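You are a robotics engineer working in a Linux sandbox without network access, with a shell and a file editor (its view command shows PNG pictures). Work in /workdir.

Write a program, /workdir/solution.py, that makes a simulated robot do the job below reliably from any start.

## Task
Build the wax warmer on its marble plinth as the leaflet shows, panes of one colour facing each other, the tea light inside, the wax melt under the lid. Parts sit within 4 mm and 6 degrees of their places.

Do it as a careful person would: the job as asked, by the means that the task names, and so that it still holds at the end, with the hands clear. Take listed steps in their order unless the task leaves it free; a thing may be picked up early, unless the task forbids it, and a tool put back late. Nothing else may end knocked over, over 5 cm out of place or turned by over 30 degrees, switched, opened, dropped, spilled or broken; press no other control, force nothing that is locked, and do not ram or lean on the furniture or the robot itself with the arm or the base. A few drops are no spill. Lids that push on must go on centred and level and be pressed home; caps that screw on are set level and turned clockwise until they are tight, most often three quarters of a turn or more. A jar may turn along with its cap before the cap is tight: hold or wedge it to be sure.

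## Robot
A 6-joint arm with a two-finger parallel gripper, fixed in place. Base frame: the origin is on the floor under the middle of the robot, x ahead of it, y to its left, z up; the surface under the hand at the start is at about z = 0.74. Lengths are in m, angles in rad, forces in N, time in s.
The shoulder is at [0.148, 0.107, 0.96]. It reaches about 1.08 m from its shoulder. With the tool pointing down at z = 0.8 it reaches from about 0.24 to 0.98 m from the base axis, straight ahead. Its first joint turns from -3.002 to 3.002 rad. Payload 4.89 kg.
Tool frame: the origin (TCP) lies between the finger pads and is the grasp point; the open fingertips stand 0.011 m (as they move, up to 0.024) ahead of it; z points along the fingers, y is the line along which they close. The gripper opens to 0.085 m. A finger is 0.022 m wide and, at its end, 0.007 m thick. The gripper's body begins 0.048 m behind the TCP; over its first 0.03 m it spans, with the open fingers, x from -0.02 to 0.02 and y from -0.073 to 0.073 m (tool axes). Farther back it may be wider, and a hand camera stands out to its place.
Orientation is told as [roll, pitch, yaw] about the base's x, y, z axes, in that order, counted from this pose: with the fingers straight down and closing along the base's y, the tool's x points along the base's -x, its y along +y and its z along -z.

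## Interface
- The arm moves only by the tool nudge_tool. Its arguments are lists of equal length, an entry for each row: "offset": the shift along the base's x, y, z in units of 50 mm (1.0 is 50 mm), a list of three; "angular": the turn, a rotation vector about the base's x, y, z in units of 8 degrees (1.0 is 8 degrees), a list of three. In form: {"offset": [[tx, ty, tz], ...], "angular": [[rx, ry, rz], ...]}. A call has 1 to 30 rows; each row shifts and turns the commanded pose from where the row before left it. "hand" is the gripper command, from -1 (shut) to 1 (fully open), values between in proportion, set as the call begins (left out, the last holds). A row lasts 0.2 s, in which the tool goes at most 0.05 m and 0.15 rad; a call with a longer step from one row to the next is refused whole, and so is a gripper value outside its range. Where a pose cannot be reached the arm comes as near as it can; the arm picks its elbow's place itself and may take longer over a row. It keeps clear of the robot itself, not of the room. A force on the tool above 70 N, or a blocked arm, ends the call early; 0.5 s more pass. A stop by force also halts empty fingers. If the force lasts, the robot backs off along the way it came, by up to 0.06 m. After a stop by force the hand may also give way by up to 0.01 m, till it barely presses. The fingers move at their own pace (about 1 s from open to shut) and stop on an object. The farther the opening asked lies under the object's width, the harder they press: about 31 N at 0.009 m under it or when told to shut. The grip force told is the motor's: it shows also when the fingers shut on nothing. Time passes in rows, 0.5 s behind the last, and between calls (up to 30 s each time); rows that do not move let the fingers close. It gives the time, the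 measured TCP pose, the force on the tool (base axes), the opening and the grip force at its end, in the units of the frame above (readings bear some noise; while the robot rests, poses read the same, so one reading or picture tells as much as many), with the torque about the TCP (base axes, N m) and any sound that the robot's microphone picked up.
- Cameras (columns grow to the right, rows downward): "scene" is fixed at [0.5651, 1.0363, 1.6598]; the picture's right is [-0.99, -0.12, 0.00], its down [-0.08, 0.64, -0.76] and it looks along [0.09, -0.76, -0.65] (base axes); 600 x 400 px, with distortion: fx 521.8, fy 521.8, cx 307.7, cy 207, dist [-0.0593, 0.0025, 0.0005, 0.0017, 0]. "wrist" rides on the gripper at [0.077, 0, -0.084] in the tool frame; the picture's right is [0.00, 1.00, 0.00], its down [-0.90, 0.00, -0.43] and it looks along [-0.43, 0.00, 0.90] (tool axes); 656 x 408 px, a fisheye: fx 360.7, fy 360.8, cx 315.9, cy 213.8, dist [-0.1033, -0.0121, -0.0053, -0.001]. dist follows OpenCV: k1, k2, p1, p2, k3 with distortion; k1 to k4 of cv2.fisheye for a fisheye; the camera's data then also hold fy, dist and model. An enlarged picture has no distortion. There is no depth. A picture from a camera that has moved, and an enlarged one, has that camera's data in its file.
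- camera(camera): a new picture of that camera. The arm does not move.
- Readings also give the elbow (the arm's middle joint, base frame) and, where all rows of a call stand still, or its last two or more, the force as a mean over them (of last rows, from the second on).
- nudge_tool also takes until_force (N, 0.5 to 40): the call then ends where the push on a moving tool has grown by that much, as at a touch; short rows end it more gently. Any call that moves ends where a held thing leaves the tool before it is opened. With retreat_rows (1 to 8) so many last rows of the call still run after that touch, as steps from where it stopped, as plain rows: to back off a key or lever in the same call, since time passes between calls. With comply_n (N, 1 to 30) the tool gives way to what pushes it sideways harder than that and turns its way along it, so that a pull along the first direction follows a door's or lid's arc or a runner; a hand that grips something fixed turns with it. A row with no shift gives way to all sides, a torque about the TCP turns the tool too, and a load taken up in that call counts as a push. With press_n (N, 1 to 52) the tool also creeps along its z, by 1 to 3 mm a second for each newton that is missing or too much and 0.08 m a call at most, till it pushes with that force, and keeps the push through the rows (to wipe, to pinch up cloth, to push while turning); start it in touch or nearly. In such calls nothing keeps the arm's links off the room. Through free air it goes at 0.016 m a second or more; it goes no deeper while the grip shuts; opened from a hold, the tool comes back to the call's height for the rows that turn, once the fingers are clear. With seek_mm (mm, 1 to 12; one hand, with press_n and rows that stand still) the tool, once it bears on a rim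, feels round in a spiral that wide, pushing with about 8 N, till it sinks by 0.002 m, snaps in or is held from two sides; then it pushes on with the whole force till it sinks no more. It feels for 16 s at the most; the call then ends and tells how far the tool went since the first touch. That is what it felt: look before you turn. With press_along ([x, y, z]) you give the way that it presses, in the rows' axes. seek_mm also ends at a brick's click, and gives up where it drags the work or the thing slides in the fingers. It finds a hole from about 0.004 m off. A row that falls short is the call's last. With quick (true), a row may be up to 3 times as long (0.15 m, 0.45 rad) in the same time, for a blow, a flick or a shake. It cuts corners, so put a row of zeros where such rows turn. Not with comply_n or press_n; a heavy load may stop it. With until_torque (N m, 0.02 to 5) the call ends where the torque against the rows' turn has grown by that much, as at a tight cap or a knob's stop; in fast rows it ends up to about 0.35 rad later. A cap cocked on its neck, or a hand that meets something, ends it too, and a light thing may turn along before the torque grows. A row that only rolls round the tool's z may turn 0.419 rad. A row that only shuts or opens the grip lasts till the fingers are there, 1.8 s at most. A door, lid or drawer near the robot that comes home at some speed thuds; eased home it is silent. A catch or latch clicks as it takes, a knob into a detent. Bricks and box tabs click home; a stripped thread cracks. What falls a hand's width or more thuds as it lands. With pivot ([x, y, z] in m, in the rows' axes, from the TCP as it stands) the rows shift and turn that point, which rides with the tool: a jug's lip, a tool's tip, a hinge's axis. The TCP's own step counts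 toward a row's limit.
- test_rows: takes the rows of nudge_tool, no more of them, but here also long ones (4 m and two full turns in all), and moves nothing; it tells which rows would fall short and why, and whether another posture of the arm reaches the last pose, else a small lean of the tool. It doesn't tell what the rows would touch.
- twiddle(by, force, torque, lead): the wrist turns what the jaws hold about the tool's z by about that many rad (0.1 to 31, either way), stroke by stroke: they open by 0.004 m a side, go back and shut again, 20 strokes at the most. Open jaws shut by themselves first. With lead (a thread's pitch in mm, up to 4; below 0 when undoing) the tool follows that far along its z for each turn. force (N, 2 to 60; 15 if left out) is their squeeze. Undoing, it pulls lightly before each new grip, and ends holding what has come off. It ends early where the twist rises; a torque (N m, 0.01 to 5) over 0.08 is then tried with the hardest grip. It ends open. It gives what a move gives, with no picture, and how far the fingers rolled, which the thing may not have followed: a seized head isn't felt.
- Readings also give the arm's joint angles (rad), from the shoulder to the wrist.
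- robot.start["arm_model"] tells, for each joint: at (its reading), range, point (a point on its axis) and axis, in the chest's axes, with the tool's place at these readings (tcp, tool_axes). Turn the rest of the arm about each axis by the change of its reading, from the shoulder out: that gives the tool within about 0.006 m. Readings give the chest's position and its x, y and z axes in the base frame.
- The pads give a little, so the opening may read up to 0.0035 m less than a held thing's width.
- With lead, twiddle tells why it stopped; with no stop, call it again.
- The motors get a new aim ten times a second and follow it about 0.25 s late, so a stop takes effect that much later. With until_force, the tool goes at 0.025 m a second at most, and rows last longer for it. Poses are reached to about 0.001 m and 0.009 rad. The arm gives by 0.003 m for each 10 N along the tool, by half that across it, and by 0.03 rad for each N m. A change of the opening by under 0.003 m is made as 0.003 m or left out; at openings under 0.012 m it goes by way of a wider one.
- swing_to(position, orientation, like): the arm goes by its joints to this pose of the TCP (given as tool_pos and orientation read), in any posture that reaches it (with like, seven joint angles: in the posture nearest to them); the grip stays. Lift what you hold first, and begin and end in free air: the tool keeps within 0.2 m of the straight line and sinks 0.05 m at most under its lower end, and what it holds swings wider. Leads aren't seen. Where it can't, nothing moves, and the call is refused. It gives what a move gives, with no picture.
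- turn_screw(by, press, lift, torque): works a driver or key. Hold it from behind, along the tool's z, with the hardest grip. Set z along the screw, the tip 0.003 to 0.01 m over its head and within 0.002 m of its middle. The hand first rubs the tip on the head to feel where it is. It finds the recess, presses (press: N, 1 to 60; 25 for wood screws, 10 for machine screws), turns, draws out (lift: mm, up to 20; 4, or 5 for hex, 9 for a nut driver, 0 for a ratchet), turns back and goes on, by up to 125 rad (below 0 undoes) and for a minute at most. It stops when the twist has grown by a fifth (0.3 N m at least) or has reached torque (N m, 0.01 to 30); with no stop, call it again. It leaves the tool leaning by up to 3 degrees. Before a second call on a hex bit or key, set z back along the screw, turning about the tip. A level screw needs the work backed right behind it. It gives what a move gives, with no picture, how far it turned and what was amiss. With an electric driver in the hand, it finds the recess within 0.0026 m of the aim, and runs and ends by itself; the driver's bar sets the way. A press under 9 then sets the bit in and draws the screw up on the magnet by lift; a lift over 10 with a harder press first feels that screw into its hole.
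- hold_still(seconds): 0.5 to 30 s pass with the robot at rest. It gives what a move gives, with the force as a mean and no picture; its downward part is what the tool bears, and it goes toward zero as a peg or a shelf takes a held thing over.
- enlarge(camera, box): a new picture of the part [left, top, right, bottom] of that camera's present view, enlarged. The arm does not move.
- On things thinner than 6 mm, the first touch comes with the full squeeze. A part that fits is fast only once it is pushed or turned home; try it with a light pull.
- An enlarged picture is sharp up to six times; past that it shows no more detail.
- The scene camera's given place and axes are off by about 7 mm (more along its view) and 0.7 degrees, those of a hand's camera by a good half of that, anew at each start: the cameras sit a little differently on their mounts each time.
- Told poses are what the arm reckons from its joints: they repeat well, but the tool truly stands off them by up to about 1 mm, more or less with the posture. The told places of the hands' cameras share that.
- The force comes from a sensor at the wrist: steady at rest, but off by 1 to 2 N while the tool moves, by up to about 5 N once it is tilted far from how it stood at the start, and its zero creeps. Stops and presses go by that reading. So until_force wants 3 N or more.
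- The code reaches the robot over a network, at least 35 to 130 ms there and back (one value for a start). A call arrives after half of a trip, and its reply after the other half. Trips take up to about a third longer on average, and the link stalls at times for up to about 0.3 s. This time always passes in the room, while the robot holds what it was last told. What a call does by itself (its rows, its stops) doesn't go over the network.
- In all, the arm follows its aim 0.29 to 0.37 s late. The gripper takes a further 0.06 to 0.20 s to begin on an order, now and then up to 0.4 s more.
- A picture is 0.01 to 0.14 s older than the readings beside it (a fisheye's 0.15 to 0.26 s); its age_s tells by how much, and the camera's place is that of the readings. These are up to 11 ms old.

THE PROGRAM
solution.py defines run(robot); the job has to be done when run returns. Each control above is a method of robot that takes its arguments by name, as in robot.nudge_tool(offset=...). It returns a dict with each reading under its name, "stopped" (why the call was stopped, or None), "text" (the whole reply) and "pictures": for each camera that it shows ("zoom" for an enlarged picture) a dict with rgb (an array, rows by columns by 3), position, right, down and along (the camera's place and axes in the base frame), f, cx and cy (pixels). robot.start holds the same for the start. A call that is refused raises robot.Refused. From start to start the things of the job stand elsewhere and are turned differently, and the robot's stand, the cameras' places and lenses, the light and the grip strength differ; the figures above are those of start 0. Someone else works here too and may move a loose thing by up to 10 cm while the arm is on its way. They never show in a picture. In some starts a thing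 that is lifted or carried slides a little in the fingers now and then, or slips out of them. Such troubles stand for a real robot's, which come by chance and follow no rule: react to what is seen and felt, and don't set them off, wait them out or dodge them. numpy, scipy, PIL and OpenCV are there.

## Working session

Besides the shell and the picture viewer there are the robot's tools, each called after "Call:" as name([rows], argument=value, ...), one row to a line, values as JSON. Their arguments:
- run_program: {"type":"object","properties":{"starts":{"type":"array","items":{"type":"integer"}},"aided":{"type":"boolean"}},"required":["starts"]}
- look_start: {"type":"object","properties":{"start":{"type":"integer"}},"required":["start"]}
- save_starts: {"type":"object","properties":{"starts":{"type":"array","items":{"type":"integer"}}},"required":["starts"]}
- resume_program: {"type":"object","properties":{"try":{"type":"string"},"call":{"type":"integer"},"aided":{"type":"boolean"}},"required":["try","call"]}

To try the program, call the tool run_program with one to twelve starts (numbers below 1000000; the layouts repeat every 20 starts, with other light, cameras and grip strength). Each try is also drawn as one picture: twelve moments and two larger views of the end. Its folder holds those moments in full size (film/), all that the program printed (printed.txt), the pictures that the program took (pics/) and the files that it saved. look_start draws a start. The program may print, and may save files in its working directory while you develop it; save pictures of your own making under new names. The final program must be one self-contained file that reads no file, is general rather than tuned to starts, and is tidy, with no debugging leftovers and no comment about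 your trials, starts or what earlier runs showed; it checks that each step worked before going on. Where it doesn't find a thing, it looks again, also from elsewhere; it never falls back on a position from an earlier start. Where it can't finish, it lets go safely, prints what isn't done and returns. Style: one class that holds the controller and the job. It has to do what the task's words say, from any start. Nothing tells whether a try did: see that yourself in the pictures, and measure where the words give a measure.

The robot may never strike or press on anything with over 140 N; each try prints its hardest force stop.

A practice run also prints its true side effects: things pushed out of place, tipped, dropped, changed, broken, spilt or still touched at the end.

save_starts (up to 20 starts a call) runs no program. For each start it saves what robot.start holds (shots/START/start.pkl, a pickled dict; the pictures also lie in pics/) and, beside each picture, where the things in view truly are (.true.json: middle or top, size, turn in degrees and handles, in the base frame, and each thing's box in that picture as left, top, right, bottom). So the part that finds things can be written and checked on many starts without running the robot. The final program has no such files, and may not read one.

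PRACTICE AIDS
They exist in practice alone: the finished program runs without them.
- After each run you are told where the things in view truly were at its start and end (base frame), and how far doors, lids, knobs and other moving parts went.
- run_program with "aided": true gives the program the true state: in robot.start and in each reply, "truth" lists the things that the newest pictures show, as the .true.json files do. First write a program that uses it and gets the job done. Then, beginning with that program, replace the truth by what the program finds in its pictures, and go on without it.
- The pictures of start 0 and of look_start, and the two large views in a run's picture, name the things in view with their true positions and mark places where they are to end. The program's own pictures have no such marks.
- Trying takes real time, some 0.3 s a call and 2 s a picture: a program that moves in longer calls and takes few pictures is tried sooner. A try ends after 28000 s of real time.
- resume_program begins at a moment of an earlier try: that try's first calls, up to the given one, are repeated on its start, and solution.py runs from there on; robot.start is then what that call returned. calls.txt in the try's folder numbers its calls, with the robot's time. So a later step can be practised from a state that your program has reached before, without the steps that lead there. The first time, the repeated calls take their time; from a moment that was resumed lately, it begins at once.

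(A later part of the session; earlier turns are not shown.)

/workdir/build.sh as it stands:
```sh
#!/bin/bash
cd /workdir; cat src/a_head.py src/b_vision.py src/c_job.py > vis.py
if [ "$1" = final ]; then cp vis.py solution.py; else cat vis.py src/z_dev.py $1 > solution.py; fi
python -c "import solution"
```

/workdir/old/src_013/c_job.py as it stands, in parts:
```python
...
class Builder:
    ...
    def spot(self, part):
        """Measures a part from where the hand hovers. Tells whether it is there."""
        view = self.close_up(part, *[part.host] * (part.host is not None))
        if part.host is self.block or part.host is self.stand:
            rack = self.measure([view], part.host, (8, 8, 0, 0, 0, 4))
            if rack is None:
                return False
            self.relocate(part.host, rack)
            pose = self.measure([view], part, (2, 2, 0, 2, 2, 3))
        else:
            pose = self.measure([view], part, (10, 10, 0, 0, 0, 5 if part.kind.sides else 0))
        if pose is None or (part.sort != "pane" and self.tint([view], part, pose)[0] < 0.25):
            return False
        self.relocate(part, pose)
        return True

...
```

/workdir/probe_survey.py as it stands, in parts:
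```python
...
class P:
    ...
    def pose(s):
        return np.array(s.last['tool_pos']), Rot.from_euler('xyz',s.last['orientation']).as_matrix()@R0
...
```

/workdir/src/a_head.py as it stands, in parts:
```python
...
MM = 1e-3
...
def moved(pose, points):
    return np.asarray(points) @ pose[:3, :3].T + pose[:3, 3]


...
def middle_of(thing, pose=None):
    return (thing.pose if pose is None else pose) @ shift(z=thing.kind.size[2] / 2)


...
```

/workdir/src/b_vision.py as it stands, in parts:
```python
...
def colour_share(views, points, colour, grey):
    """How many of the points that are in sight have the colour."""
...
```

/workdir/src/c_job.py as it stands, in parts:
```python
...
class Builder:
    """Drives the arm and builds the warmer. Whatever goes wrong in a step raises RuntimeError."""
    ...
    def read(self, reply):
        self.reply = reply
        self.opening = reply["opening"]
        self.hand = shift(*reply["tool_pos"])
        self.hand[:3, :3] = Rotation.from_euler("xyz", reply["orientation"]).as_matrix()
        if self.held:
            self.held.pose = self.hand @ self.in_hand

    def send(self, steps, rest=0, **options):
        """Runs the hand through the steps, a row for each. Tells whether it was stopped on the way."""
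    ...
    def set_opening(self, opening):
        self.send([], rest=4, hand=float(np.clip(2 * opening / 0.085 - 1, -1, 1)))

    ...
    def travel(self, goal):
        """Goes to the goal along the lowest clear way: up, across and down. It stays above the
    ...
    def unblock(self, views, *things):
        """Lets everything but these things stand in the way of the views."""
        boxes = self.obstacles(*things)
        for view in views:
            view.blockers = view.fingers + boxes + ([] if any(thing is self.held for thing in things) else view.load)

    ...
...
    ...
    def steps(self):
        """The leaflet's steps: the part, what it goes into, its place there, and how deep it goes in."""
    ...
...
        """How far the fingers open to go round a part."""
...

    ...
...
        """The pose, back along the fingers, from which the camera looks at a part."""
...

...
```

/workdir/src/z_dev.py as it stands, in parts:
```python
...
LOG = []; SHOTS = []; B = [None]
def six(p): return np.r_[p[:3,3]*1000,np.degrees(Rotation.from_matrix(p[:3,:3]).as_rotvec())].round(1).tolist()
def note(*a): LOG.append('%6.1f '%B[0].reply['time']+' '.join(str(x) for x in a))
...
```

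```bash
            plan = make_plan(plan.views, (self.plinth.pose[0, 3], TABLE_AREA[0][1]), TABLE_AREA[1])
            yaws = np.arange(-30, 31, 1.5) * DEG
        elif thing.kind.sides:
            yaws = yaw_of(thing.pose) + np.arange(-180 / thing.kind.sides, 180 / thing.kind.sides, 3) * DEG
        else:
            yaws = [0.0]
        self.unblock(plan.views, *members)
        best, best_merit = None, 0.15
        for score, pose in scan(plan, edges, yaws, 8):
            if distance_to(self.obstacles(*members), moved(pose, [[0, 0, 5 * MM]]))[0] < 8 * MM:
                continue
            if thing is self.leaflet:
                result = fit(plan.views, thing.kind.edges, pose, (10, 50, 0, 0, 0, 2), count=1, grain=3)
                score, pose = 1.5 * score * result.quality, result.pose
            shares = [self.tint(plan.views, each, pose @ place) for each, place in group]
            merit = score * min(1, shares[0] / 0.6) * min(1, np.mean(shares[1:] or [1]) / 0.6)
            if merit > best_merit:
                best, best_merit = pose, merit
        if best is not None:
            self.relocate(thing, best)
        return best is not None

    def find(self, things, views=None, rounds=3):
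        """Finds upright things on the table, looking from elsewhere while one is missing. Gives the
        last views."""
        for _ in range(rounds):
            seen, views = views or self.survey(), None
            for view in seen:
                view.pose = view.told @ self.correction
            self.unblock(seen, *(thing for thing in self.things if thing is not self.leaflet))
            plan = make_plan(seen, *TABLE_AREA)
            things = [thing for thing in things if not self.seek(plan, thing)]
            if not things:
                break
        return seen

    def search(self, step, views):
        """Looks for a part that has fallen and may lie anywhere, turned in any way."""
        part, pivot = step.part, (0, 0, step.part.kind.size[2] / 2)
        places = [step] + self.rests_for(part) if part.sort in ("post", "pane") else [step]

        def marks_of(pictures):
            return [evidence(view, part.colours[0], self.grey, self.known(part)) for view in pictures]

        for point in blobs(views, marks_of(views), *TABLE_AREA, 7 * MM, 2) + [middle_of(part)[:3, 3]]:
            close = self.look_around(point, part.kind.size.max() + 30 * MM)
            marks = marks_of(close)
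            starts = [seat_of(place) for place in places if apart(seat_of(place), shift(*point)) < 0.08]
            for near in blobs(close, marks, point[:2] - 0.09, point[:2] + 0.09, 4 * MM, 1):
                starts += tumbled_poses(close, marks, part.kind, near, self.obstacles(part), 10)
            self.unblock(close, part)
            spread = (5, 5, 5, 7, 7, {"post": 30}.get(part.sort, 7 if part.kind.sides else 0))
            fits = [fit(close, part.kind.edges, start, spread, pivot, count=1) for start in starts]
            fits = [each for each in fits if each.quality > 0.42 and each.points >= 60
                    and self.tint(close, part, each.pose) > 0.25]
            if fits:
                pose = max(fits, key=lambda each: each.quality).pose
                part.found, part.host, part.pose, part.views = True, None, laid_flat(part, pose), close
                for place in places:
                    if lies_at(part, pose, seat_of(place), 5 * MM, 7 * DEG):
                        part.host, part.pose, part.views = place.host, seat_of(place), []
                return

    def look_for(self, step):
        """Finds a part that is not where it was thought to be."""
        part = step.part
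        part.misses += 1
        part.views, part.failed_grips = [], []
        upright = part.misses == 1 and (part.host or part.sort not in ("post", "pane"))
        views = self.find([part.host or part] if upright else [], rounds=1)
        if not part.found:
            self.search(step, views)
        if not part.found:
            raise RuntimeError(f"the {part.name} is not to be seen")

    def calibrate_camera(self):
        """Looks at the plinth from several sides to learn how the camera sits on the hand."""
        views = []
        for forward, height, yaw in ((0, 0.98, 0), (0, 0.92, 1.5), (0.04, 0.92, 0.75), (-0.04, 0.92, 0),
                                     (0.04, 0.92, -0.75), (0, 0.92, -1.5)):
            pose = level(*self.plinth.pose[:2, 3], height, yaw) @ shift(forward)
            self.glide(within_reach(pose), rest=2)
            views.append(self.close_up(self.plinth))
        result = calibrate(views, self.plinth.kind.edges, self.plinth.pose)
        if result is None or result.miss > 1.2:
            return False
        self.correction = result.correction
        self.relocate(self.plinth, result.pose)
        return True

    def get_bearings(self):
        """Finds everything on the table and tells the panes apart."""
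        self.set_opening(0.085)
        for _ in range(4):
            views = self.find([self.plinth], rounds=1)
            if self.plinth.found and self.calibrate_camera():
                break
            self.plinth.found = False
        else:
            raise RuntimeError("the plinth is not to be seen")
        self.find([self.leaflet, self.block, self.stand] + self.loose, views)
        if not self.block.found or not self.stand.found:
            raise RuntimeError("the posts or the panes are not to be seen")
        self.table_places = [thing.pose for thing in self.loose if thing.found]
        self.unblock(views, *self.panes)
        self.panes.sort(key=lambda pane: colour_share(views, moved(pane.pose, pane.kind.patch), "green", self.grey) or 0)
        for pane, colour in zip(self.panes, ("orange", "orange", "green", "green")):
            pane.colours, pane.name = [colour], f"{colour} pane"

    # ---- choosing

    def steps(self):
        """The leaflet's steps: the part, what it goes into, its place there, and how deep it goes in."""
        frame, cup, light, melt, dish, lid = self.loose
        plan = [(cup, self.plinth, shift(z=22 * MM), 6), (light, cup, shift(z=14.5 * MM), 8.5)]
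        plan += [(post, self.plinth, shift(*corner, 8 * MM), 20) for post, corner in zip(self.posts, CORNERS)]
        plan += [(pane, self.plinth, turn(z=k * QUARTER) @ shift(0, 46 * MM, 28 * MM), 104)
                 for pane, k in zip(self.panes, (0, 2, 1, 3))]
        plan += [(frame, self.plinth, shift(z=116 * MM), 16), (dish, frame, shift(z=6 * MM), 8),
                 (melt, dish, shift(z=11.5 * MM), 14.5), (lid, dish, shift(z=19.5 * MM), 6.5)]
        return [Record(part=part, host=host, place=place, depth=depth * MM) for part, host, place, depth in plan]

    def rests_for(self, part):
        """Steps that stand a part in a free place of its rack or of the table."""
        rack, places = {"post": (self.block, BLOCK_HOLES), "pane": (self.stand, STAND_SLOTS)}.get(
            part.sort, (None, self.table_places))
        depth = rack.kind.size[2] - places[0][2, 3] if rack else 0
        rests = [Record(part=part, host=rack, place=place, depth=depth) for place in places]
        boxes = self.obstacles(part, rack)
        return [rest for rest in rests
                if distance_to(boxes, box_points(body(part, seat_of(rest)), 10 * MM)).min() > 10 * MM]

    @staticmethod
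    def gap_for(part, grip):
        """How far the fingers open to go round a part."""
        return min(grip.width + (14 if part.kind.sides else 18) * MM, 0.085)

    @staticmethod
    def hover_for(part, grip, hand):
        """The pose, back along the fingers, from which the camera looks at a part."""
        return hand @ shift(z=min(part.kind.size[2] - grip.tips[2], 25 * MM) + 25 * MM)

    def choose_spin(self, step, grip):
        """The best of the alike turns of a part in its seat, as (cost, spin)."""
        points = hand_points(min(grip.width + 9 * MM, 0.085))
        boxes = self.obstacles(step.part, step.host)
        options = []
        for spin in step.part.kind.spins:
            hand = seat_of(step) @ spin @ grip.pose
            options.append((self.awkwardness([hand, shift(z=step.depth + 8 * MM) @ hand], points, boxes), spin))
        return min(options, key=lambda option: option[0])

    def choose_grip(self, part, grips, steps):
        """The grip and the step that suit each other and the way the part lies, or None. The part's
        pose becomes that of its likenesses to which the grip belongs."""
        boxes = self.obstacles(part)
        best, least = None, math.inf
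        for grip in sorted(grips, key=lambda grip: tilt_of(grip.pose)):
            if tilt_of(grip.pose) / (16 * DEG) > least or any(grip is other for other in part.failed_grips):
                continue
            points = hand_points(self.gap_for(part, grip))
            takes = []
            for like in part.kind.likenesses:
                grasp = part.pose @ like @ grip.pose
                poses = [grasp, self.hover_for(part, grip, grasp), shift(z=25 * MM) @ grasp]
                takes.append((self.awkwardness(poses, points, boxes), like))
            taking, like = min(takes, key=lambda option: option[0])
            for step in steps if taking < least else []:
                cost = taking + self.choose_spin(step, grip)[0]
                if cost < least:
                    best, least = (like, grip, step), cost
        if best is None:
            return None
        part.pose = part.pose @ best[0]
        return best[1:]

    # ---- handling

    def spot(self, part):
        """Measures a part from where the hand hovers. Tells whether it is there."""
        view = self.close_up(part, part.host or part)
        if part.views:
            self.unblock([view], part)
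            return agreement([view], part.kind.edges, part.pose, 1.5 * MM)[0] > 0.4
        if part.host:
            rack = self.measure([view], part.host, (8, 8, 0, 0, 0, 4))
            if rack is None:
                return False
            self.relocate(part.host, rack.pose)
            result = self.measure([view], part, (2, 2, 0, 2, 2, 3), middle_of(part, np.eye(4))[:3, 3])
        else:
            result = self.measure([view], part, (10, 10, 0, 0, 0, 5 if part.kind.sides else 0))
        if result is None or (not part.host and self.tint([view], part, result.pose) < 0.25):
            return False
        part.pose = level(*result.pose[:3, 3], yaw_of(result.pose))
        return True

    def approach(self, step):
        """Hovers over the part with open fingers. Gives the grip, and the step for which it serves:
        the given one, or one that first stands the part up."""
        part = step.part
        usual, slanted = GRIPS[part.sort]
        for _ in range(3):
            choice = (self.choose_grip(part, usual, [step])
                      or self.choose_grip(part, usual + slanted, self.rests_for(part)))
            if choice is None:
                part.found = False
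                raise RuntimeError(f"the hand cannot get at the {part.name}")
            grip, expected = choice[0], part.pose
            self.travel(self.hover_for(part, grip, part.pose @ grip.pose))
            self.set_opening(self.gap_for(part, grip))
            if not self.spot(part):
                part.found = False
                raise RuntimeError(f"the {part.name} is not where it was")
            if apart(part.pose, expected) < 8 * MM:
                break
        return choice

    def take(self, part, grip):
        grasp = part.pose @ grip.pose
        hover = self.hover_for(part, grip, grasp)
        self.settle(hover, within=0.6 * MM)
        touched = self.feel(grasp, 5, stride=4 * MM)
        if not touched or np.linalg.norm(self.hand[:3, 3] - grasp[:3, 3]) < 2.5 * MM:
            self.set_opening(max(grip.width - 12 * MM, 0))
            if abs(self.opening - grip.width) < min(4 * MM, grip.width / 2):
                dx, _, dz = (inverse(self.hand) @ grasp)[:3, 3]
                self.held, self.grip, self.in_hand = part, grip, shift(dx, 0, dz) @ inverse(grip.pose)
                top = part.host.pose[2, 3] + part.host.kind.size[2] if part.host else part.pose[2, 3]
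                lift = within_reach(shift(z=top - part.pose[2, 3] + 25 * MM) @ self.aim)
                part.host, part.misses, part.views = None, 0, []
                if not self.feel(lift, 20, stride=5 * MM):
                    part.failed_grips = []
                    return
                self.glide(grasp, stride=5 * MM)
                self.held = None
            self.set_opening(self.gap_for(part, grip))
        self.glide(hover, stride=10 * MM)
        part.found = False
        raise RuntimeError(f"the fingers could not take the {part.name}")

    def measure_hold(self, view):
        """Measures how the part sits in the fingers. It may have slid or turned, but a small change
        in height or tilt is more likely the fit's own error."""
        part, grip = self.held, self.grip
        spin = 1 if part.kind.sides else 0

        def measured(along, down, tilt):
            spread = (1, along, down, tilt, spin, spin) if grip.edgewise else (along, 1, down, spin, tilt, spin)
            return self.measure([view], part, spread, grip.tips)

        result, turned = measured(8, 22, 1), measured(12, 22, 20)
        if turned and tilt_of(inverse(part.pose) @ turned.pose) > 4.5 * DEG and (
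                not result or turned.quality > result.quality + 0.05):
            result = turned
        elif result and np.abs((inverse(part.pose) @ result.pose)[:3, 3]).max() < 2 * MM:
            result = measured(2, 0, 1.5 if part.kind.size[2] > 50 * MM else 0) or result
        if result:
            self.in_hand, part.pose = inverse(self.hand) @ result.pose, result.pose

    def measure_site(self, view, step):
        """Measures what the part goes into; panes and the frame go by the tops of the posts, too."""
        host = step.host
        posts = self.posts if host is self.plinth and step.part.sort in ("pane", "top frame") else []
        edges = np.vstack([host.kind.edges] + [placed(inverse(host.pose) @ post.pose, POST_TOP) for post in posts])
        self.unblock([view], host, *posts)
        result = fit([view], edges, host.pose, (4, 4, 0, 0, 0, 1.5 if host.kind.sides else 0))
        if result.quality > 0.45 and result.points >= 25:
            self.relocate(host, result.pose)
            return True
        return False

    def lower(self, step, seat):
        """Lowers the held part into the seat by feel. Tells whether it went in; if not, lifts it again."""
        part = self.held

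        def hand_at(height, sideways=0.0):
            return shift(z=height) @ seat @ shift(y=sideways) @ inverse(self.in_hand)

        self.settle(hand_at(step.depth + 2.5 * MM), self.in_hand[:3, 3])
        touched = False
        if part.sort == "pane" and step.host is self.plinth:
            # A wiggle draws a leaning post's groove over the pane's edge.
            entered = step.depth - 10 * MM
            touched = self.feel(hand_at(entered), 4)
            if not touched:
                self.glide(*(hand_at(entered, way * MM) for way in (1.8, -1.8, 0)), stride=2 * MM)
                touched = self.feel(hand_at(8 * MM), 5, stride=4 * MM)
        if not touched:
            self.feel(hand_at(-4 * MM), 10 if part.sort == "post" else 4, stride=1.5 * MM)
        height = part.pose[2, 3] - seat[2, 3]
        # A round part drops the last bit, where the fingertips meet the rim of its seat.
        tips = moved(self.hand, [0, 0, -tip_length(self.opening)])[2] - part.pose[2, 3]
        drop = 0 if part.kind.sides else max(0, step.depth - tips + PAD * math.sin(tilt_of(self.hand)))
        if height < max(2.5 * MM, step.depth / 10, 6 * MM * (step.host is None)) + drop:
            return True
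        self.glide(shift(z=step.depth + 6 * MM - height) @ self.aim, stride=6 * MM)
        return False

    def put(self, step):
        """Carries the held part to its seat, puts it in and lets go."""
        part, grip = self.held, self.grip
        spin = self.choose_spin(step, grip)[1]
        for nudges in (NUDGES[:1], NUDGES[:1], NUDGES):
            seat = seat_of(step) @ spin
            above = shift(z=step.depth + 25 * MM) @ seat @ inverse(self.in_hand)
            self.travel(within_reach(above @ shift(0 if part.kind.sides else 25 * MM)))
            site = moved(seat, spots(35, step.depth / MM)[:, :3])
            view = self.picture(np.vstack([box_points(body(part), 30 * MM), site]))
            self.measure_hold(view)
            if step.host and not self.measure_site(view, step):
                self.find([self.plinth if step.host.fitted else step.host], rounds=1)
            elif any(self.lower(step, seat_of(step) @ shift(*nudge) @ spin) for nudge in nudges):
                break
        else:
            raise RuntimeError(f"the {part.name} does not go in")
        part.host, part.pose = step.host, seat_of(step) @ spin
        self.let_go()

    def let_go(self):
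        part, self.held = self.held, None
        self.set_opening(self.grip.width + 9 * MM)
        self.glide(self.hover_for(part, self.grip, self.aim), stride=8 * MM, rest=2)

    def is_seated(self, step):
        """Looks whether a part that has just been let go sits in its place."""
        part = step.part
        if part.sort == "pane":
            self.glide(within_reach(shift(z=25 * MM) @ self.aim @ shift(y=20 * MM)), rest=2)
        result = self.measure([self.close_up(part)], part, (3, 3, 4, 4, 4, 4) if part.kind.sides else (4, 4, 0, 0, 0, 0))
        return result is not None and lies_at(part, result.pose, seat_of(step), 3.5 * MM, 5.5 * DEG)

    def install(self, step):
        """Builds one part in and checks it, going back to whatever went wrong."""
        part = step.part
        for _ in range(10):
            try:
                if self.held:
                    self.set_down()
                if not part.found:
                    self.look_for(step)
                if part.host is step.host:
                    return
                grip, goal = self.approach(step)
                self.take(part, grip)
                self.put(goal)
                if goal is step:
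                    if self.is_seated(step):
                        return
                    part.found, part.host, part.misses = False, None, 1
            except RuntimeError as trouble:
                print(f"Trying again: {trouble}.")
        raise RuntimeError(f"the {part.name} could not be built in")

    def set_down(self):
        """Stands the held part in a free place."""
        rests = [(self.choose_spin(rest, self.grip)[0], rest) for rest in self.rests_for(self.held)]
        cost, rest = min(rests, key=lambda option: option[0], default=(math.inf, None))
        if cost == math.inf:
            raise RuntimeError(f"there is no place to put the {self.held.name} down")
        self.put(rest)

    def withdraw(self):
        """Lets go of whatever is still held, on the table, and takes the hand away."""
        for place in self.table_places:
            if self.held and distance_to(self.obstacles(), place[None, :3, 3])[0] > 0.05:
                self.travel(within_reach(shift(z=0.03) @ place @ inverse(self.in_hand)))
                self.feel(shift(z=-0.06) @ self.aim, 5, stride=4 * MM)
                self.let_go()
        self.glide(within_reach(shift(z=0.08) @ self.aim), within_reach(shift(z=0.08) @ self.aim, 0.12))

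    def work(self):
        try:
            self.get_bearings()
            for step in self.steps():
                self.install(step)
                step.part.fitted = True
        except (RuntimeError, self.robot.Refused) as trouble:
            missing = [step.part.name for step in self.steps() if not step.part.fitted]
            print(f"Stopped: {trouble}. Not built in: {', '.join(missing)}.")
        try:
            self.withdraw()
        except (RuntimeError, self.robot.Refused) as trouble:
            print(f"The hand could not be taken away: {trouble}.")


def run(robot):
    Builder(robot).work()
EOF
python - <<'EOF'
p='/workdir/src/z_dev.py'; s=open(p).read()
s=s.replace("('install','take','put','find','survey')","('install','approach','take','put','find','survey','search','look_for','set_down','withdraw')")
s=s.replace("else STILL","else (0,0,0)")
s+='''
_wrap('lower',lambda s,a,r:r)
_wrap('choose_grip',lambda s,a,r:r and (round(r[0].width,3),six(r[0].pose),r[1].host and r[1].host.name))
_wrap('look_for',lambda s,a,r:(six(middle_of(a[0].part)),'tilt %.0f'%np.degrees(tilt_of(a[0].part.pose)),a[0].part.host and a[0].part.host.name))
'''
open(p,'w').write(s)
EOF
./build.sh && wc -l vis.py
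```

```text
1428 vis.py
```

```bash
cd /workdir && python - <<'EOF'
p='src/c_job.py'; s=open(p).read()
def rep(a,b):
    global s
    assert s.count(a)==1,(s.count(a),a)
    s=s.replace(a,b)
rep('''            self.unblock(seen, *(thing for thing in self.things if thing is not self.leaflet))
''','')
rep('''        part.views, part.failed_grips = [], []
''','''        part.views = []
''')
rep('''        grasp = part.pose @ grip.pose
        hover = self.hover_for(part, grip, grasp)
''','''        part.failed_grips.append(grip)
        grasp = part.pose @ grip.pose
        hover = self.hover_for(part, grip, grasp)
''')
rep("(2, 2, 0, 2, 2, 3), middle_of(part, np.eye(4))[:3, 3])","(2, 2, 0, 2, 2, 3))")
rep('''            self.travel(self.hover_for(part, grip, part.pose @ grip.pose))
            self.set_opening(self.gap_for(part, grip))
''','''            self.set_opening(self.gap_for(part, grip))
            self.travel(self.hover_for(part, grip, part.pose @ grip.pose))
''')
rep('''        self.find([self.leaflet, self.block, self.stand] + self.loose, views)
''','''        views = views + self.find([self.leaflet, self.block, self.stand] + self.loose, views)
''')
rep('''        self.panes.sort(key=lambda pane: colour_share(views, moved(pane.pose, pane.kind.patch), "green", self.grey) or 0)
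''','''
        def greenness(pane):
            green, orange = (colour_share(views, moved(pane.pose, pane.kind.patch), colour, self.grey) or 0
                             for colour in ("green", "orange"))
            return green - orange

        self.panes.sort(key=greenness)
''')
open(p,'w').write(s)
EOF
cat > src/p3.py <<'EOF'

# ---- probe: practise the recovery by letting go of parts in mid-carry
DROP_P=0.45
RNG=[None]; TODO=set(); TRUTH=[]
_work0=Builder.work
def _work(self):
    RNG[0]=np.random.default_rng(int(abs(self.robot.start['pictures']['wrist']['rgb'].astype(int).sum()))%100000)
    for t in self.loose+self.posts+self.panes:
        if RNG[0].random()<DROP_P: TODO.add(id(t))
    _work0(self)
Builder.work=_work
_travel0=Builder.travel
def _travel(self,goal):
    if not self.held or id(self.held) not in TODO: return _travel0(self,goal)
    part=self.held; TODO.discard(id(part))
    got=[]; n0=len(LOG)
    self.send=lambda steps,rest=0,**o: got.extend(steps)
    try: _travel0(self,goal)
    finally: del self.send
    del LOG[n0:]
    n=int(RNG[0].integers(0,max(1,len(got)-3)))
    if n: self.send(got[:n])
    self.send(got[n:n+2],hand=float(2*(self.grip.width+8*MM)/0.085-1))
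    note('DROP',part.name,n,len(got),six(self.hand))
    self.send([],rest=4,hand=float(max(-1,2*(self.grip.width-12*MM)/0.085-1)))
    raise RuntimeError('drop did not happen')
Builder.travel=_travel
_search0=Builder.search; _around0=Builder.look_around; CLOSE=[]
def _around(self,point,size):
    v=_around0(self,point,size); CLOSE.append((point,v)); note('  around',(point*1000).round(),len(v)); return v
Builder.look_around=_around
def slim(v): return Record(**{k:x for k,x in vars(v).items() if k not in('fields','image','smooth_rgb')})
NS=[0]
def _search(self,step,views):
    del CLOSE[:]; part=step.part; was=part.pose.copy()
    key=part.name.split()[-1]
    truth=self.robot.camera(camera='scene').get('truth',[])
    try: _search0(self,step,views)
    finally:
        truth=truth+self.robot.camera(camera='wrist').get('truth',[])
        c={tuple(t['centre']):(t['tilt'],t['yaw']) for t in truth if part.name in t['name'] or (key in('post','lid') and t['name'].endswith(key))}
        note('TRUTH',part.name,c)
        pickle.dump(dict(name=part.name,k=[i for i,s in enumerate(self.steps()) if s.part is part][0],was=was,truth=c,views=[slim(v) for v in views],close=[(p,[slim(v) for v in vs]) for p,vs in CLOSE],grey=self.grey,
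            things=[(t.name,t.pose.copy(),t.found and t is not part,t.colours) for t in self.things],result=part.pose if part.found else None),open('search%02d.pkl'%NS[0],'wb')); NS[0]+=1
Builder.search=_search
EOF
./build.sh src/p3.py
```

```text
(no output)
```

Call:
run_program(starts=[20,21,23,24,25,29,30,33], aided=true)

```text
start 20: the program ran to its end; ended at 478 s after 274 calls; force stops 0; side effects: none; picture: runs/015_start20/film.png
truly, at the start (base frame, m): marble plinth middle [0.599, -0.003, 0.754], turned -107.0 degrees; grooved post middle [0.799, 0.057, 0.81], turned -96.0 degrees; grooved post middle [0.794, 0.009, 0.81], turned -96.0 degrees; grooved post middle [0.847, 0.052, 0.81], turned -96.0 degrees; grooved post middle [0.842, 0.004, 0.81], turned -96.0 degrees; orange pane middle [0.727, -0.133, 0.792], turned -6.0 degrees; green pane middle [0.723, -0.173, 0.792], turned -6.0 degrees; orange pane middle [0.718, -0.213, 0.792], turned -6.0 degrees; green pane middle [0.714, -0.253, 0.792], turned -6.0 degrees; top frame middle [0.796, 0.243, 0.747], turned 0.0 degrees; candle cup middle [0.841, -0.182, 0.751], turned -55.0 degrees; cream tea light middle [0.608, -0.326, 0.747], turned -103.0 degrees; melting dish middle [0.772, -0.363, 0.753], turned 82.0 degrees; wax melt middle [0.845, -0.475, 0.749], turned -151.0 degrees; pierced lid middle [0.772, 0.398, 0.759], turned 169.0 degrees; pane stand middle [0.72, -0.193, 0.753], turned -6.0 degrees
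truly, at the end (base frame, m): marble plinth middle [0.599, -0.003, 0.754], turned -107.0 degrees; grooved post middle [0.799, 0.057, 0.81], turned -96.0 degrees; grooved post middle [0.794, 0.009, 0.81], turned -96.0 degrees; grooved post middle [0.657, 0.028, 0.81], turned -107.0 degrees; grooved post middle [0.842, 0.004, 0.81], turned -96.0 degrees; orange pane middle [0.727, -0.136, 0.792], turned -6.0 degrees; green pane middle [0.723, -0.173, 0.792], turned -6.0 degrees; orange pane middle [0.718, -0.213, 0.792], turned -6.0 degrees; green pane middle [0.714, -0.253, 0.792], turned -6.0 degrees; top frame middle [0.796, 0.243, 0.747], turned 0.0 degrees; candle cup middle [0.599, -0.003, 0.773], turned -75.0 degrees; cream tea light middle [0.599, -0.003, 0.784], turned -103.0 degrees; melting dish middle [0.772, -0.363, 0.753], turned 82.0 degrees; wax melt middle [0.845, -0.475, 0.749], turned -151.0 degrees; pierced lid middle [0.772, 0.398, 0.759], turned 169.0 degrees
Trying again: the candle cup has left the fingers.
Trying again: the post has left the fingers.
Trying again: there is no clear way for the arm.
Trying again: there is no clear way for the arm.
Trying again: there is no clear way for the arm.
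Trying again: there is no clear way for the arm.
Trying again: there is no clear way for the arm.
Trying again: there is no clear way for the arm.
Trying again: there is no clear way for the arm.
Trying again: there is no clear way for the arm.
Trying again: there is no clear way for the arm.
Stopped: the post could not be built in. Not built in: post, post, post, post, orange pane, orange pane, green pane, green pane, top frame, melting dish, wax melt, lid.

start 21: the program ran to its end; ended at 474 s after 270 calls; force stops 0; side effects: none; picture: runs/015_start21/film.png
truly, at the start (base frame, m): marble plinth middle [0.811, -0.029, 0.754], turned 96.0 degrees; grooved post middle [0.548, 0.081, 0.81], turned -73.0 degrees; grooved post middle [0.562, 0.035, 0.81], turned -73.0 degrees; grooved post middle [0.594, 0.095, 0.81], turned -73.0 degrees; grooved post middle [0.608, 0.049, 0.81], turned -73.0 degrees; orange pane middle [0.73, -0.19, 0.792], turned -12.0 degrees; green pane middle [0.722, -0.229, 0.792], turned -12.0 degrees; orange pane middle [0.714, -0.268, 0.792], turned -12.0 degrees; green pane middle [0.706, -0.308, 0.792], turned -12.0 degrees; top frame middle [0.639, 0.272, 0.747], turned 36.0 degrees; candle cup middle [0.579, -0.062, 0.751], turned -78.0 degrees; cream tea light middle [0.547, -0.301, 0.747], turned -10.0 degrees; melting dish middle [0.443, -0.107, 0.753], turned -3.0 degrees; wax melt middle [0.714, -0.456, 0.749], turned -170.0 degrees; pierced lid middle [0.61, 0.458, 0.759], turned -76.0 degrees; post block middle [0.578, 0.065, 0.755], turned -73.0 degrees
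truly, at the end (base frame, m): marble plinth middle [0.811, -0.029, 0.754], turned 96.0 degrees; grooved post middle [0.548, 0.081, 0.81], turned -73.0 degrees; grooved post middle [0.562, 0.035, 0.81], turned -73.0 degrees; grooved post middle [0.58, 0.101, 0.817], turned -75.0 degrees; grooved post middle [0.608, 0.049, 0.81], turned -73.0 degrees; orange pane middle [0.73, -0.19, 0.792], turned -12.0 degrees; green pane middle [0.722, -0.229, 0.792], turned -12.0 degrees; orange pane middle [0.714, -0.268, 0.792], turned -12.0 degrees; green pane middle [0.706, -0.308, 0.792], turned -12.0 degrees; top frame middle [0.639, 0.272, 0.747], turned 36.0 degrees; candle cup middle [0.811, -0.028, 0.773], turned -73.0 degrees; cream tea light middle [0.81, -0.029, 0.784], turned 106.0 degrees; melting dish middle [0.443, -0.107, 0.753], turned -3.0 degrees; wax melt middle [0.714, -0.456, 0.749], turned -170.0 degrees; pierced lid middle [0.61, 0.458, 0.759], turned -76.0 degrees; post block middle [0.578, 0.065, 0.755], turned -73.0 degrees
Trying again: the tea light has left the fingers.
Trying again: the post has left the fingers.
Trying again: there is no clear way for the arm.
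Trying again: there is no clear way for the arm.
Trying again: there is no clear way for the arm.
Trying again: there is no clear way for the arm.
Trying again: there is no clear way for the arm.
Trying again: there is no clear way for the arm.
Trying again: there is no clear way for the arm.
Trying again: there is no clear way for the arm.
Trying again: there is no clear way for the arm.
Stopped: the post could not be built in. Not built in: post, post, post, post, orange pane, orange pane, green pane, green pane, top frame, melting dish, wax melt, lid.

start 23: the program ran to its end; ended at 1044 s after 511 calls; force stops 0; side effects: none; picture: runs/015_start23/film.png
truly, at the start (base frame, m): marble plinth middle [0.583, -0.098, 0.754], turned 179.0 degrees; grooved post middle [0.612, 0.111, 0.81], turned -89.0 degrees; grooved post middle [0.613, 0.063, 0.81], turned -89.0 degrees; grooved post middle [0.66, 0.112, 0.81], turned -89.0 degrees; grooved post middle [0.661, 0.064, 0.81], turned -89.0 degrees; orange pane middle [0.511, -0.258, 0.792], turned 30.0 degrees; green pane middle [0.531, -0.293, 0.792], turned 30.0 degrees; orange pane middle [0.551, -0.327, 0.792], turned 30.0 degrees; green pane middle [0.571, -0.362, 0.792], turned 30.0 degrees; top frame middle [0.406, -0.022, 0.747], turned 2.0 degrees; candle cup middle [0.676, -0.235, 0.751], turned 150.0 degrees; cream tea light middle [0.719, -0.351, 0.747], turned -77.0 degrees; melting dish middle [0.646, -0.501, 0.753], turned -68.0 degrees; wax melt middle [0.537, -0.464, 0.749], turned 133.0 degrees; pierced lid middle [0.557, 0.308, 0.759], turned -30.0 degrees; post block middle [0.637, 0.088, 0.755], turned -89.0 degrees
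truly, at the end (base frame, m): marble plinth middle [0.583, -0.098, 0.754], turned 179.0 degrees; grooved post middle [0.537, -0.051, 0.81], turned 0.0 degrees; grooved post middle [0.536, -0.143, 0.81], turned -91.0 degrees; grooved post middle [0.629, -0.053, 0.81], turned -91.0 degrees; grooved post middle [0.628, -0.145, 0.81], turned -91.0 degrees; orange pane middle [0.584, -0.052, 0.812], turned -1.0 degrees; green pane middle [0.537, -0.096, 0.812], turned 89.0 degrees; top frame middle [0.582, -0.098, 0.863], turned -1.0 degrees; melting dish middle [0.582, -0.099, 0.875], turned -69.0 degrees; pierced lid middle [0.581, -0.099, 0.9], turned -31.0 degrees; post block middle [0.637, 0.088, 0.755], turned -89.0 degrees; pane stand middle [0.541, -0.308, 0.753], turned 33.0 degrees; leaflet middle [0.848, -0.009, 0.873], turned -93.0 degrees
Trying again: the candle cup has left the fingers.
Trying again: the post has left the fingers.
Trying again: the post has left the fingers.
Trying again: the green pane has left the fingers.
Trying again: the wax melt is not where it was.

start 24: the program ran to its end; ended at 459 s after 253 calls; force stops 0; side effects: none; picture: runs/015_start24/film.png
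truly, at the start (base frame, m): marble plinth middle [0.81, 0.02, 0.754], turned 5.0 degrees; grooved post middle [0.576, 0.042, 0.81], turned -66.0 degrees; grooved post middle [0.596, -0.002, 0.81], turned -66.0 degrees; grooved post middle [0.62, 0.061, 0.81], turned -66.0 degrees; grooved post middle [0.639, 0.018, 0.81], turned -66.0 degrees; orange pane middle [0.516, -0.115, 0.792], turned -18.0 degrees; green pane middle [0.503, -0.153, 0.792], turned -18.0 degrees; orange pane middle [0.49, -0.191, 0.792], turned -18.0 degrees; green pane middle [0.478, -0.229, 0.792], turned -18.0 degrees; top frame middle [0.433, 0.326, 0.747], turned 59.0 degrees; candle cup middle [0.669, -0.515, 0.751], turned -96.0 degrees; cream tea light middle [0.782, -0.204, 0.747], turned -7.0 degrees; melting dish middle [0.73, -0.348, 0.753], turned -149.0 degrees; wax melt middle [0.584, -0.366, 0.749], turned -1.0 degrees; pierced lid middle [0.644, 0.238, 0.759], turned 113.0 degrees; pane stand middle [0.497, -0.172, 0.753], turned -18.0 degrees
truly, at the end (base frame, m): marble plinth middle [0.81, 0.02, 0.754], turned 5.0 degrees; grooved post middle [0.576, 0.042, 0.81], turned -66.0 degrees; grooved post middle [0.596, -0.002, 0.81], turned -66.0 degrees; grooved post middle [0.62, 0.061, 0.81], turned -66.0 degrees; grooved post middle [0.639, 0.018, 0.81], turned -66.0 degrees; orange pane middle [0.516, -0.115, 0.792], turned -18.0 degrees; green pane middle [0.503, -0.153, 0.792], turned -18.0 degrees; orange pane middle [0.49, -0.191, 0.792], turned -18.0 degrees; green pane middle [0.478, -0.229, 0.792], turned -18.0 degrees; top frame middle [0.433, 0.326, 0.747], turned 59.0 degrees; candle cup middle [0.795, 0.019, 0.779], turned 176.0 degrees; cream tea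 light middle [0.782, -0.204, 0.747], turned -7.0 degrees; melting dish middle [0.73, -0.348, 0.753], turned -149.0 degrees; wax melt middle [0.584, -0.366, 0.749], turned -1.0 degrees; pierced lid middle [0.644, 0.238, 0.759], turned 113.0 degrees; post block middle [0.608, 0.03, 0.755], turned -66.0 degrees
Trying again: the candle cup has left the fingers.
Trying again: the hand cannot get at the candle cup.
Trying again: the hand cannot get at the candle cup.
Trying again: the hand cannot get at the candle cup.
Trying again: the hand cannot get at the candle cup.
Trying again: the hand cannot get at the candle cup.
Trying again: the hand cannot get at the candle cup.
Trying again: the hand cannot get at the candle cup.
Trying again: the hand cannot get at the candle cup.
Stopped: the candle cup could not be built in. Not built in: candle cup, tea light, post, post, post, post, orange pane, orange pane, green pane, green pane, top frame, melting dish, wax melt, lid.

start 25: the program ran to its end; ended at 418 s after 242 calls; force stops 0; side effects: none; picture: runs/015_start25/film.png
truly, at the start (base frame, m): marble plinth middle [0.828, -0.136, 0.754], turned -87.0 degrees; grooved post middle [0.577, -0.009, 0.81], turned -77.0 degrees; grooved post middle [0.588, -0.056, 0.81], turned -77.0 degrees; grooved post middle [0.624, 0.001, 0.81], turned -77.0 degrees; grooved post middle [0.635, -0.046, 0.81], turned -77.0 degrees; orange pane middle [0.737, -0.28, 0.792], turned 29.0 degrees; green pane middle [0.756, -0.315, 0.792], turned 29.0 degrees; orange pane middle [0.776, -0.35, 0.792], turned 29.0 degrees; green pane middle [0.795, -0.385, 0.792], turned 29.0 degrees; top frame middle [0.636, 0.145, 0.747], turned -118.0 degrees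; candle cup middle [0.632, -0.22, 0.751], turned -56.0 degrees; cream tea light middle [0.6, -0.377, 0.747], turned 58.0 degrees; melting dish middle [0.793, -0.491, 0.753], turned -64.0 degrees; wax melt middle [0.504, -0.586, 0.749], turned 39.0 degrees; pierced lid middle [0.564, 0.321, 0.759], turned -22.0 degrees; post block middle [0.606, -0.027, 0.755], turned -77.0 degrees
truly, at the end (base frame, m): marble plinth middle [0.828, -0.136, 0.754], turned -87.0 degrees; grooved post middle [0.577, -0.009, 0.81], turned -77.0 degrees; grooved post middle [0.588, -0.056, 0.81], turned -77.0 degrees; grooved post middle [0.624, 0.001, 0.81], turned -71.0 degrees; grooved post middle [0.635, -0.046, 0.81], turned -77.0 degrees; orange pane middle [0.737, -0.28, 0.792], turned 29.0 degrees; green pane middle [0.756, -0.315, 0.792], turned 29.0 degrees; orange pane middle [0.776, -0.35, 0.792], turned 29.0 degrees; green pane middle [0.795, -0.385, 0.792], turned 29.0 degrees; top frame middle [0.636, 0.145, 0.747], turned -118.0 degrees; candle cup middle [0.828, -0.137, 0.773], turned -53.0 degrees; cream tea light middle [0.827, -0.136, 0.784], turned 64.0 degrees; melting dish middle [0.793, -0.491, 0.753], turned -64.0 degrees; wax melt middle [0.504, -0.586, 0.749], turned 39.0 degrees; pierced lid middle [0.564, 0.321, 0.759], turned -22.0 degrees; post block middle [0.606, -0.027, 0.755], turned -77.0 degrees
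Trying again: the post has left the fingers.
Trying again: there is no clear way for the arm.
Trying again: there is no clear way for the arm.
Trying again: there is no clear way for the arm.
Trying again: there is no clear way for the arm.
Trying again: there is no clear way for the arm.
Trying again: there is no clear way for the arm.
Trying again: there is no clear way for the arm.
Trying again: there is no clear way for the arm.
Trying again: there is no clear way for the arm.
Stopped: the post could not be built in. Not built in: post, post, post, post, orange pane, orange pane, green pane, green pane, top frame, melting dish, wax melt, lid.

start 29: the program ran to its end; ended at 386 s after 225 calls; force stops 0; side effects: none; picture: runs/015_start29/film.png
truly, at the start (base frame, m): marble plinth middle [0.641, -0.099, 0.754], turned 173.0 degrees; grooved post middle [0.596, 0.079, 0.81], turned -90.0 degrees; grooved post middle [0.596, 0.031, 0.81], turned -90.0 degrees; grooved post middle [0.644, 0.079, 0.81], turned -90.0 degrees; grooved post middle [0.644, 0.031, 0.81], turned -90.0 degrees; orange pane middle [0.677, -0.239, 0.792], turned 17.0 degrees; green pane middle [0.689, -0.277, 0.792], turned 17.0 degrees; orange pane middle [0.701, -0.315, 0.792], turned 17.0 degrees; green pane middle [0.713, -0.353, 0.792], turned 17.0 degrees; top frame middle [0.777, 0.138, 0.747], turned -11.0 degrees; candle cup middle [0.513, -0.342, 0.751], turned -135.0 degrees; cream tea light middle [0.619, -0.607, 0.747], turned -105.0 degrees; melting dish middle [0.703, -0.492, 0.753], turned 21.0 degrees; wax melt middle [0.562, -0.442, 0.749], turned -131.0 degrees; pierced lid middle [0.542, 0.158, 0.759], turned -176.0 degrees; post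 block middle [0.62, 0.055, 0.755], turned -90.0 degrees
truly, at the end (base frame, m): marble plinth middle [0.641, -0.099, 0.754], turned 173.0 degrees; grooved post middle [0.596, 0.079, 0.81], turned -90.0 degrees; grooved post middle [0.596, 0.031, 0.81], turned -90.0 degrees; grooved post middle [0.692, -0.059, 0.81], turned -96.0 degrees; grooved post middle [0.651, 0.012, 0.791], turned -90.0 degrees; orange pane middle [0.677, -0.239, 0.792], turned 17.0 degrees; green pane middle [0.689, -0.277, 0.792], turned 17.0 degrees; orange pane middle [0.701, -0.315, 0.792], turned 17.0 degrees; green pane middle [0.713, -0.353, 0.792], turned 17.0 degrees; top frame middle [0.777, 0.138, 0.747], turned -11.0 degrees; candle cup middle [0.641, -0.099, 0.773], turned -141.0 degrees; cream tea light middle [0.64, -0.099, 0.784], turned -110.0 degrees; melting dish middle [0.703, -0.492, 0.753], turned 21.0 degrees; wax melt middle [0.562, -0.442, 0.749], turned -131.0 degrees; pierced lid middle [0.542, 0.158, 0.759], turned -176.0 degrees
Trying again: the post has left the fingers.
Trying again: there is no clear way for the arm.
Trying again: there is no clear way for the arm.
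Trying again: there is no clear way for the arm.
Trying again: there is no clear way for the arm.
Trying again: there is no clear way for the arm.
Trying again: there is no clear way for the arm.
Trying again: there is no clear way for the arm.
Trying again: there is no clear way for the arm.
Trying again: there is no clear way for the arm.
Stopped: the post could not be built in. Not built in: post, post, post, orange pane, orange pane, green pane, green pane, top frame, melting dish, wax melt, lid.

start 30: the program ran to its end; ended at 361 s after 214 calls; force stops 0; side effects: none; picture: runs/015_start30/film.png
truly, at the start (base frame, m): marble plinth middle [0.601, -0.096, 0.754], turned 71.0 degrees; grooved post middle [0.536, 0.082, 0.81], turned -96.0 degrees; grooved post middle [0.53, 0.035, 0.81], turned -96.0 degrees; grooved post middle [0.583, 0.077, 0.81], turned -96.0 degrees; grooved post middle [0.578, 0.029, 0.81], turned -96.0 degrees; orange pane middle [0.586, -0.231, 0.792], turned -4.0 degrees; green pane middle [0.583, -0.271, 0.792], turned -4.0 degrees; orange pane middle [0.581, -0.311, 0.792], turned -4.0 degrees; green pane middle [0.578, -0.351, 0.792], turned -4.0 degrees; top frame middle [0.551, 0.244, 0.747], turned 104.0 degrees; candle cup middle [0.72, -0.526, 0.751], turned -5.0 degrees; cream tea light middle [0.79, -0.212, 0.747], turned -48.0 degrees; melting dish middle [0.776, -0.1, 0.753], turned -45.0 degrees; wax melt middle [0.563, -0.423, 0.749], turned 165.0 degrees; pierced lid middle [0.682, 0.456, 0.759], turned -8.0 degrees; pane stand middle [0.582, -0.291, 0.753], turned -4.0 degrees
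truly, at the end (base frame, m): marble plinth middle [0.601, -0.096, 0.754], turned 71.0 degrees; grooved post middle [0.536, 0.082, 0.81], turned -96.0 degrees; grooved post middle [0.53, 0.035, 0.81], turned -96.0 degrees; grooved post middle [0.6, 0.047, 0.832], turned -99.0 degrees; grooved post middle [0.578, 0.029, 0.81], turned -96.0 degrees; orange pane middle [0.586, -0.231, 0.792], turned -4.0 degrees; green pane middle [0.583, -0.271, 0.792], turned -4.0 degrees; orange pane middle [0.581, -0.311, 0.792], turned -4.0 degrees; green pane middle [0.578, -0.351, 0.792], turned -4.0 degrees; top frame middle [0.551, 0.244, 0.747], turned 104.0 degrees; candle cup middle [0.602, -0.097, 0.773], turned -9.0 degrees; cream tea light middle [0.601, -0.097, 0.784], turned -51.0 degrees; melting dish middle [0.776, -0.1, 0.753], turned -45.0 degrees; wax melt middle [0.563, -0.423, 0.749], turned 165.0 degrees; pierced lid middle [0.682, 0.456, 0.759], turned -8.0 degrees; post block middle [0.557, 0.056, 0.755], turned -96.0 degrees
Trying again: the post has left the fingers.
Trying again: there is no clear way for the arm.
Trying again: there is no clear way for the arm.
Trying again: there is no clear way for the arm.
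Trying again: there is no clear way for the arm.
Trying again: there is no clear way for the arm.
Trying again: there is no clear way for the arm.
Trying again: there is no clear way for the arm.
Trying again: there is no clear way for the arm.
Trying again: there is no clear way for the arm.
Stopped: the post could not be built in. Not built in: post, post, post, post, orange pane, orange pane, green pane, green pane, top frame, melting dish, wax melt, lid.

start 33: the program ran to its end; ended at 495 s after 280 calls; force stops 0; side effects: none; picture: runs/015_start33/film.png
truly, at the start (base frame, m): marble plinth middle [0.745, -0.106, 0.754], turned 91.0 degrees; grooved post middle [0.535, -0.01, 0.81], turned -83.0 degrees; grooved post middle [0.541, -0.058, 0.81], turned -83.0 degrees; grooved post middle [0.583, -0.004, 0.81], turned -83.0 degrees; grooved post middle [0.588, -0.052, 0.81], turned -83.0 degrees; orange pane middle [0.614, -0.238, 0.792], turned 14.0 degrees; green pane middle [0.624, -0.276, 0.792], turned 14.0 degrees; orange pane middle [0.633, -0.315, 0.792], turned 14.0 degrees; green pane middle [0.643, -0.354, 0.792], turned 14.0 degrees; top frame middle [0.691, 0.184, 0.747], turned -41.0 degrees; candle cup middle [0.748, -0.252, 0.751], turned 137.0 degrees; cream tea light middle [0.594, -0.146, 0.747], turned 8.0 degrees; melting dish middle [0.423, -0.435, 0.753], turned -18.0 degrees; wax melt middle [0.851, -0.448, 0.749], turned -26.0 degrees; pierced lid middle [0.453, 0.325, 0.759], turned 25.0 degrees; post block middle [0.562, -0.031, 0.755], turned -83.0 degrees
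truly, at the end (base frame, m): marble plinth middle [0.745, -0.106, 0.754], turned 91.0 degrees; grooved post middle [0.535, -0.01, 0.81], turned -83.0 degrees; grooved post middle [0.541, -0.058, 0.81], turned -83.0 degrees; grooved post middle [0.791, -0.059, 0.81], turned -89.0 degrees; grooved post middle [0.705, -0.106, 0.83], turned -87.0 degrees; orange pane middle [0.614, -0.238, 0.792], turned 14.0 degrees; green pane middle [0.624, -0.276, 0.792], turned 14.0 degrees; orange pane middle [0.633, -0.315, 0.792], turned 14.0 degrees; green pane middle [0.643, -0.354, 0.792], turned 14.0 degrees; top frame middle [0.691, 0.184, 0.747], turned -41.0 degrees; candle cup middle [0.745, -0.106, 0.773], turned -95.0 degrees; cream tea light middle [0.745, -0.106, 0.784], turned 10.0 degrees; melting dish middle [0.423, -0.435, 0.753], turned -18.0 degrees; wax melt middle [0.851, -0.448, 0.749], turned -26.0 degrees; pierced lid middle [0.453, 0.325, 0.759], turned 25.0 degrees
Trying again: the candle cup has left the fingers.
Trying again: the post has left the fingers.
Trying again: there is no clear way for the arm.
Trying again: there is no clear way for the arm.
Trying again: there is no clear way for the arm.
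Trying again: there is no clear way for the arm.
Trying again: there is no clear way for the arm.
Trying again: there is no clear way for the arm.
Trying again: there is no clear way for the arm.
Trying again: there is no clear way for the arm.
Trying again: there is no clear way for the arm.
Stopped: the post could not be built in. Not built in: post, post, post, orange pane, orange pane, green pane, green pane, top frame, melting dish, wax melt, lid.
```

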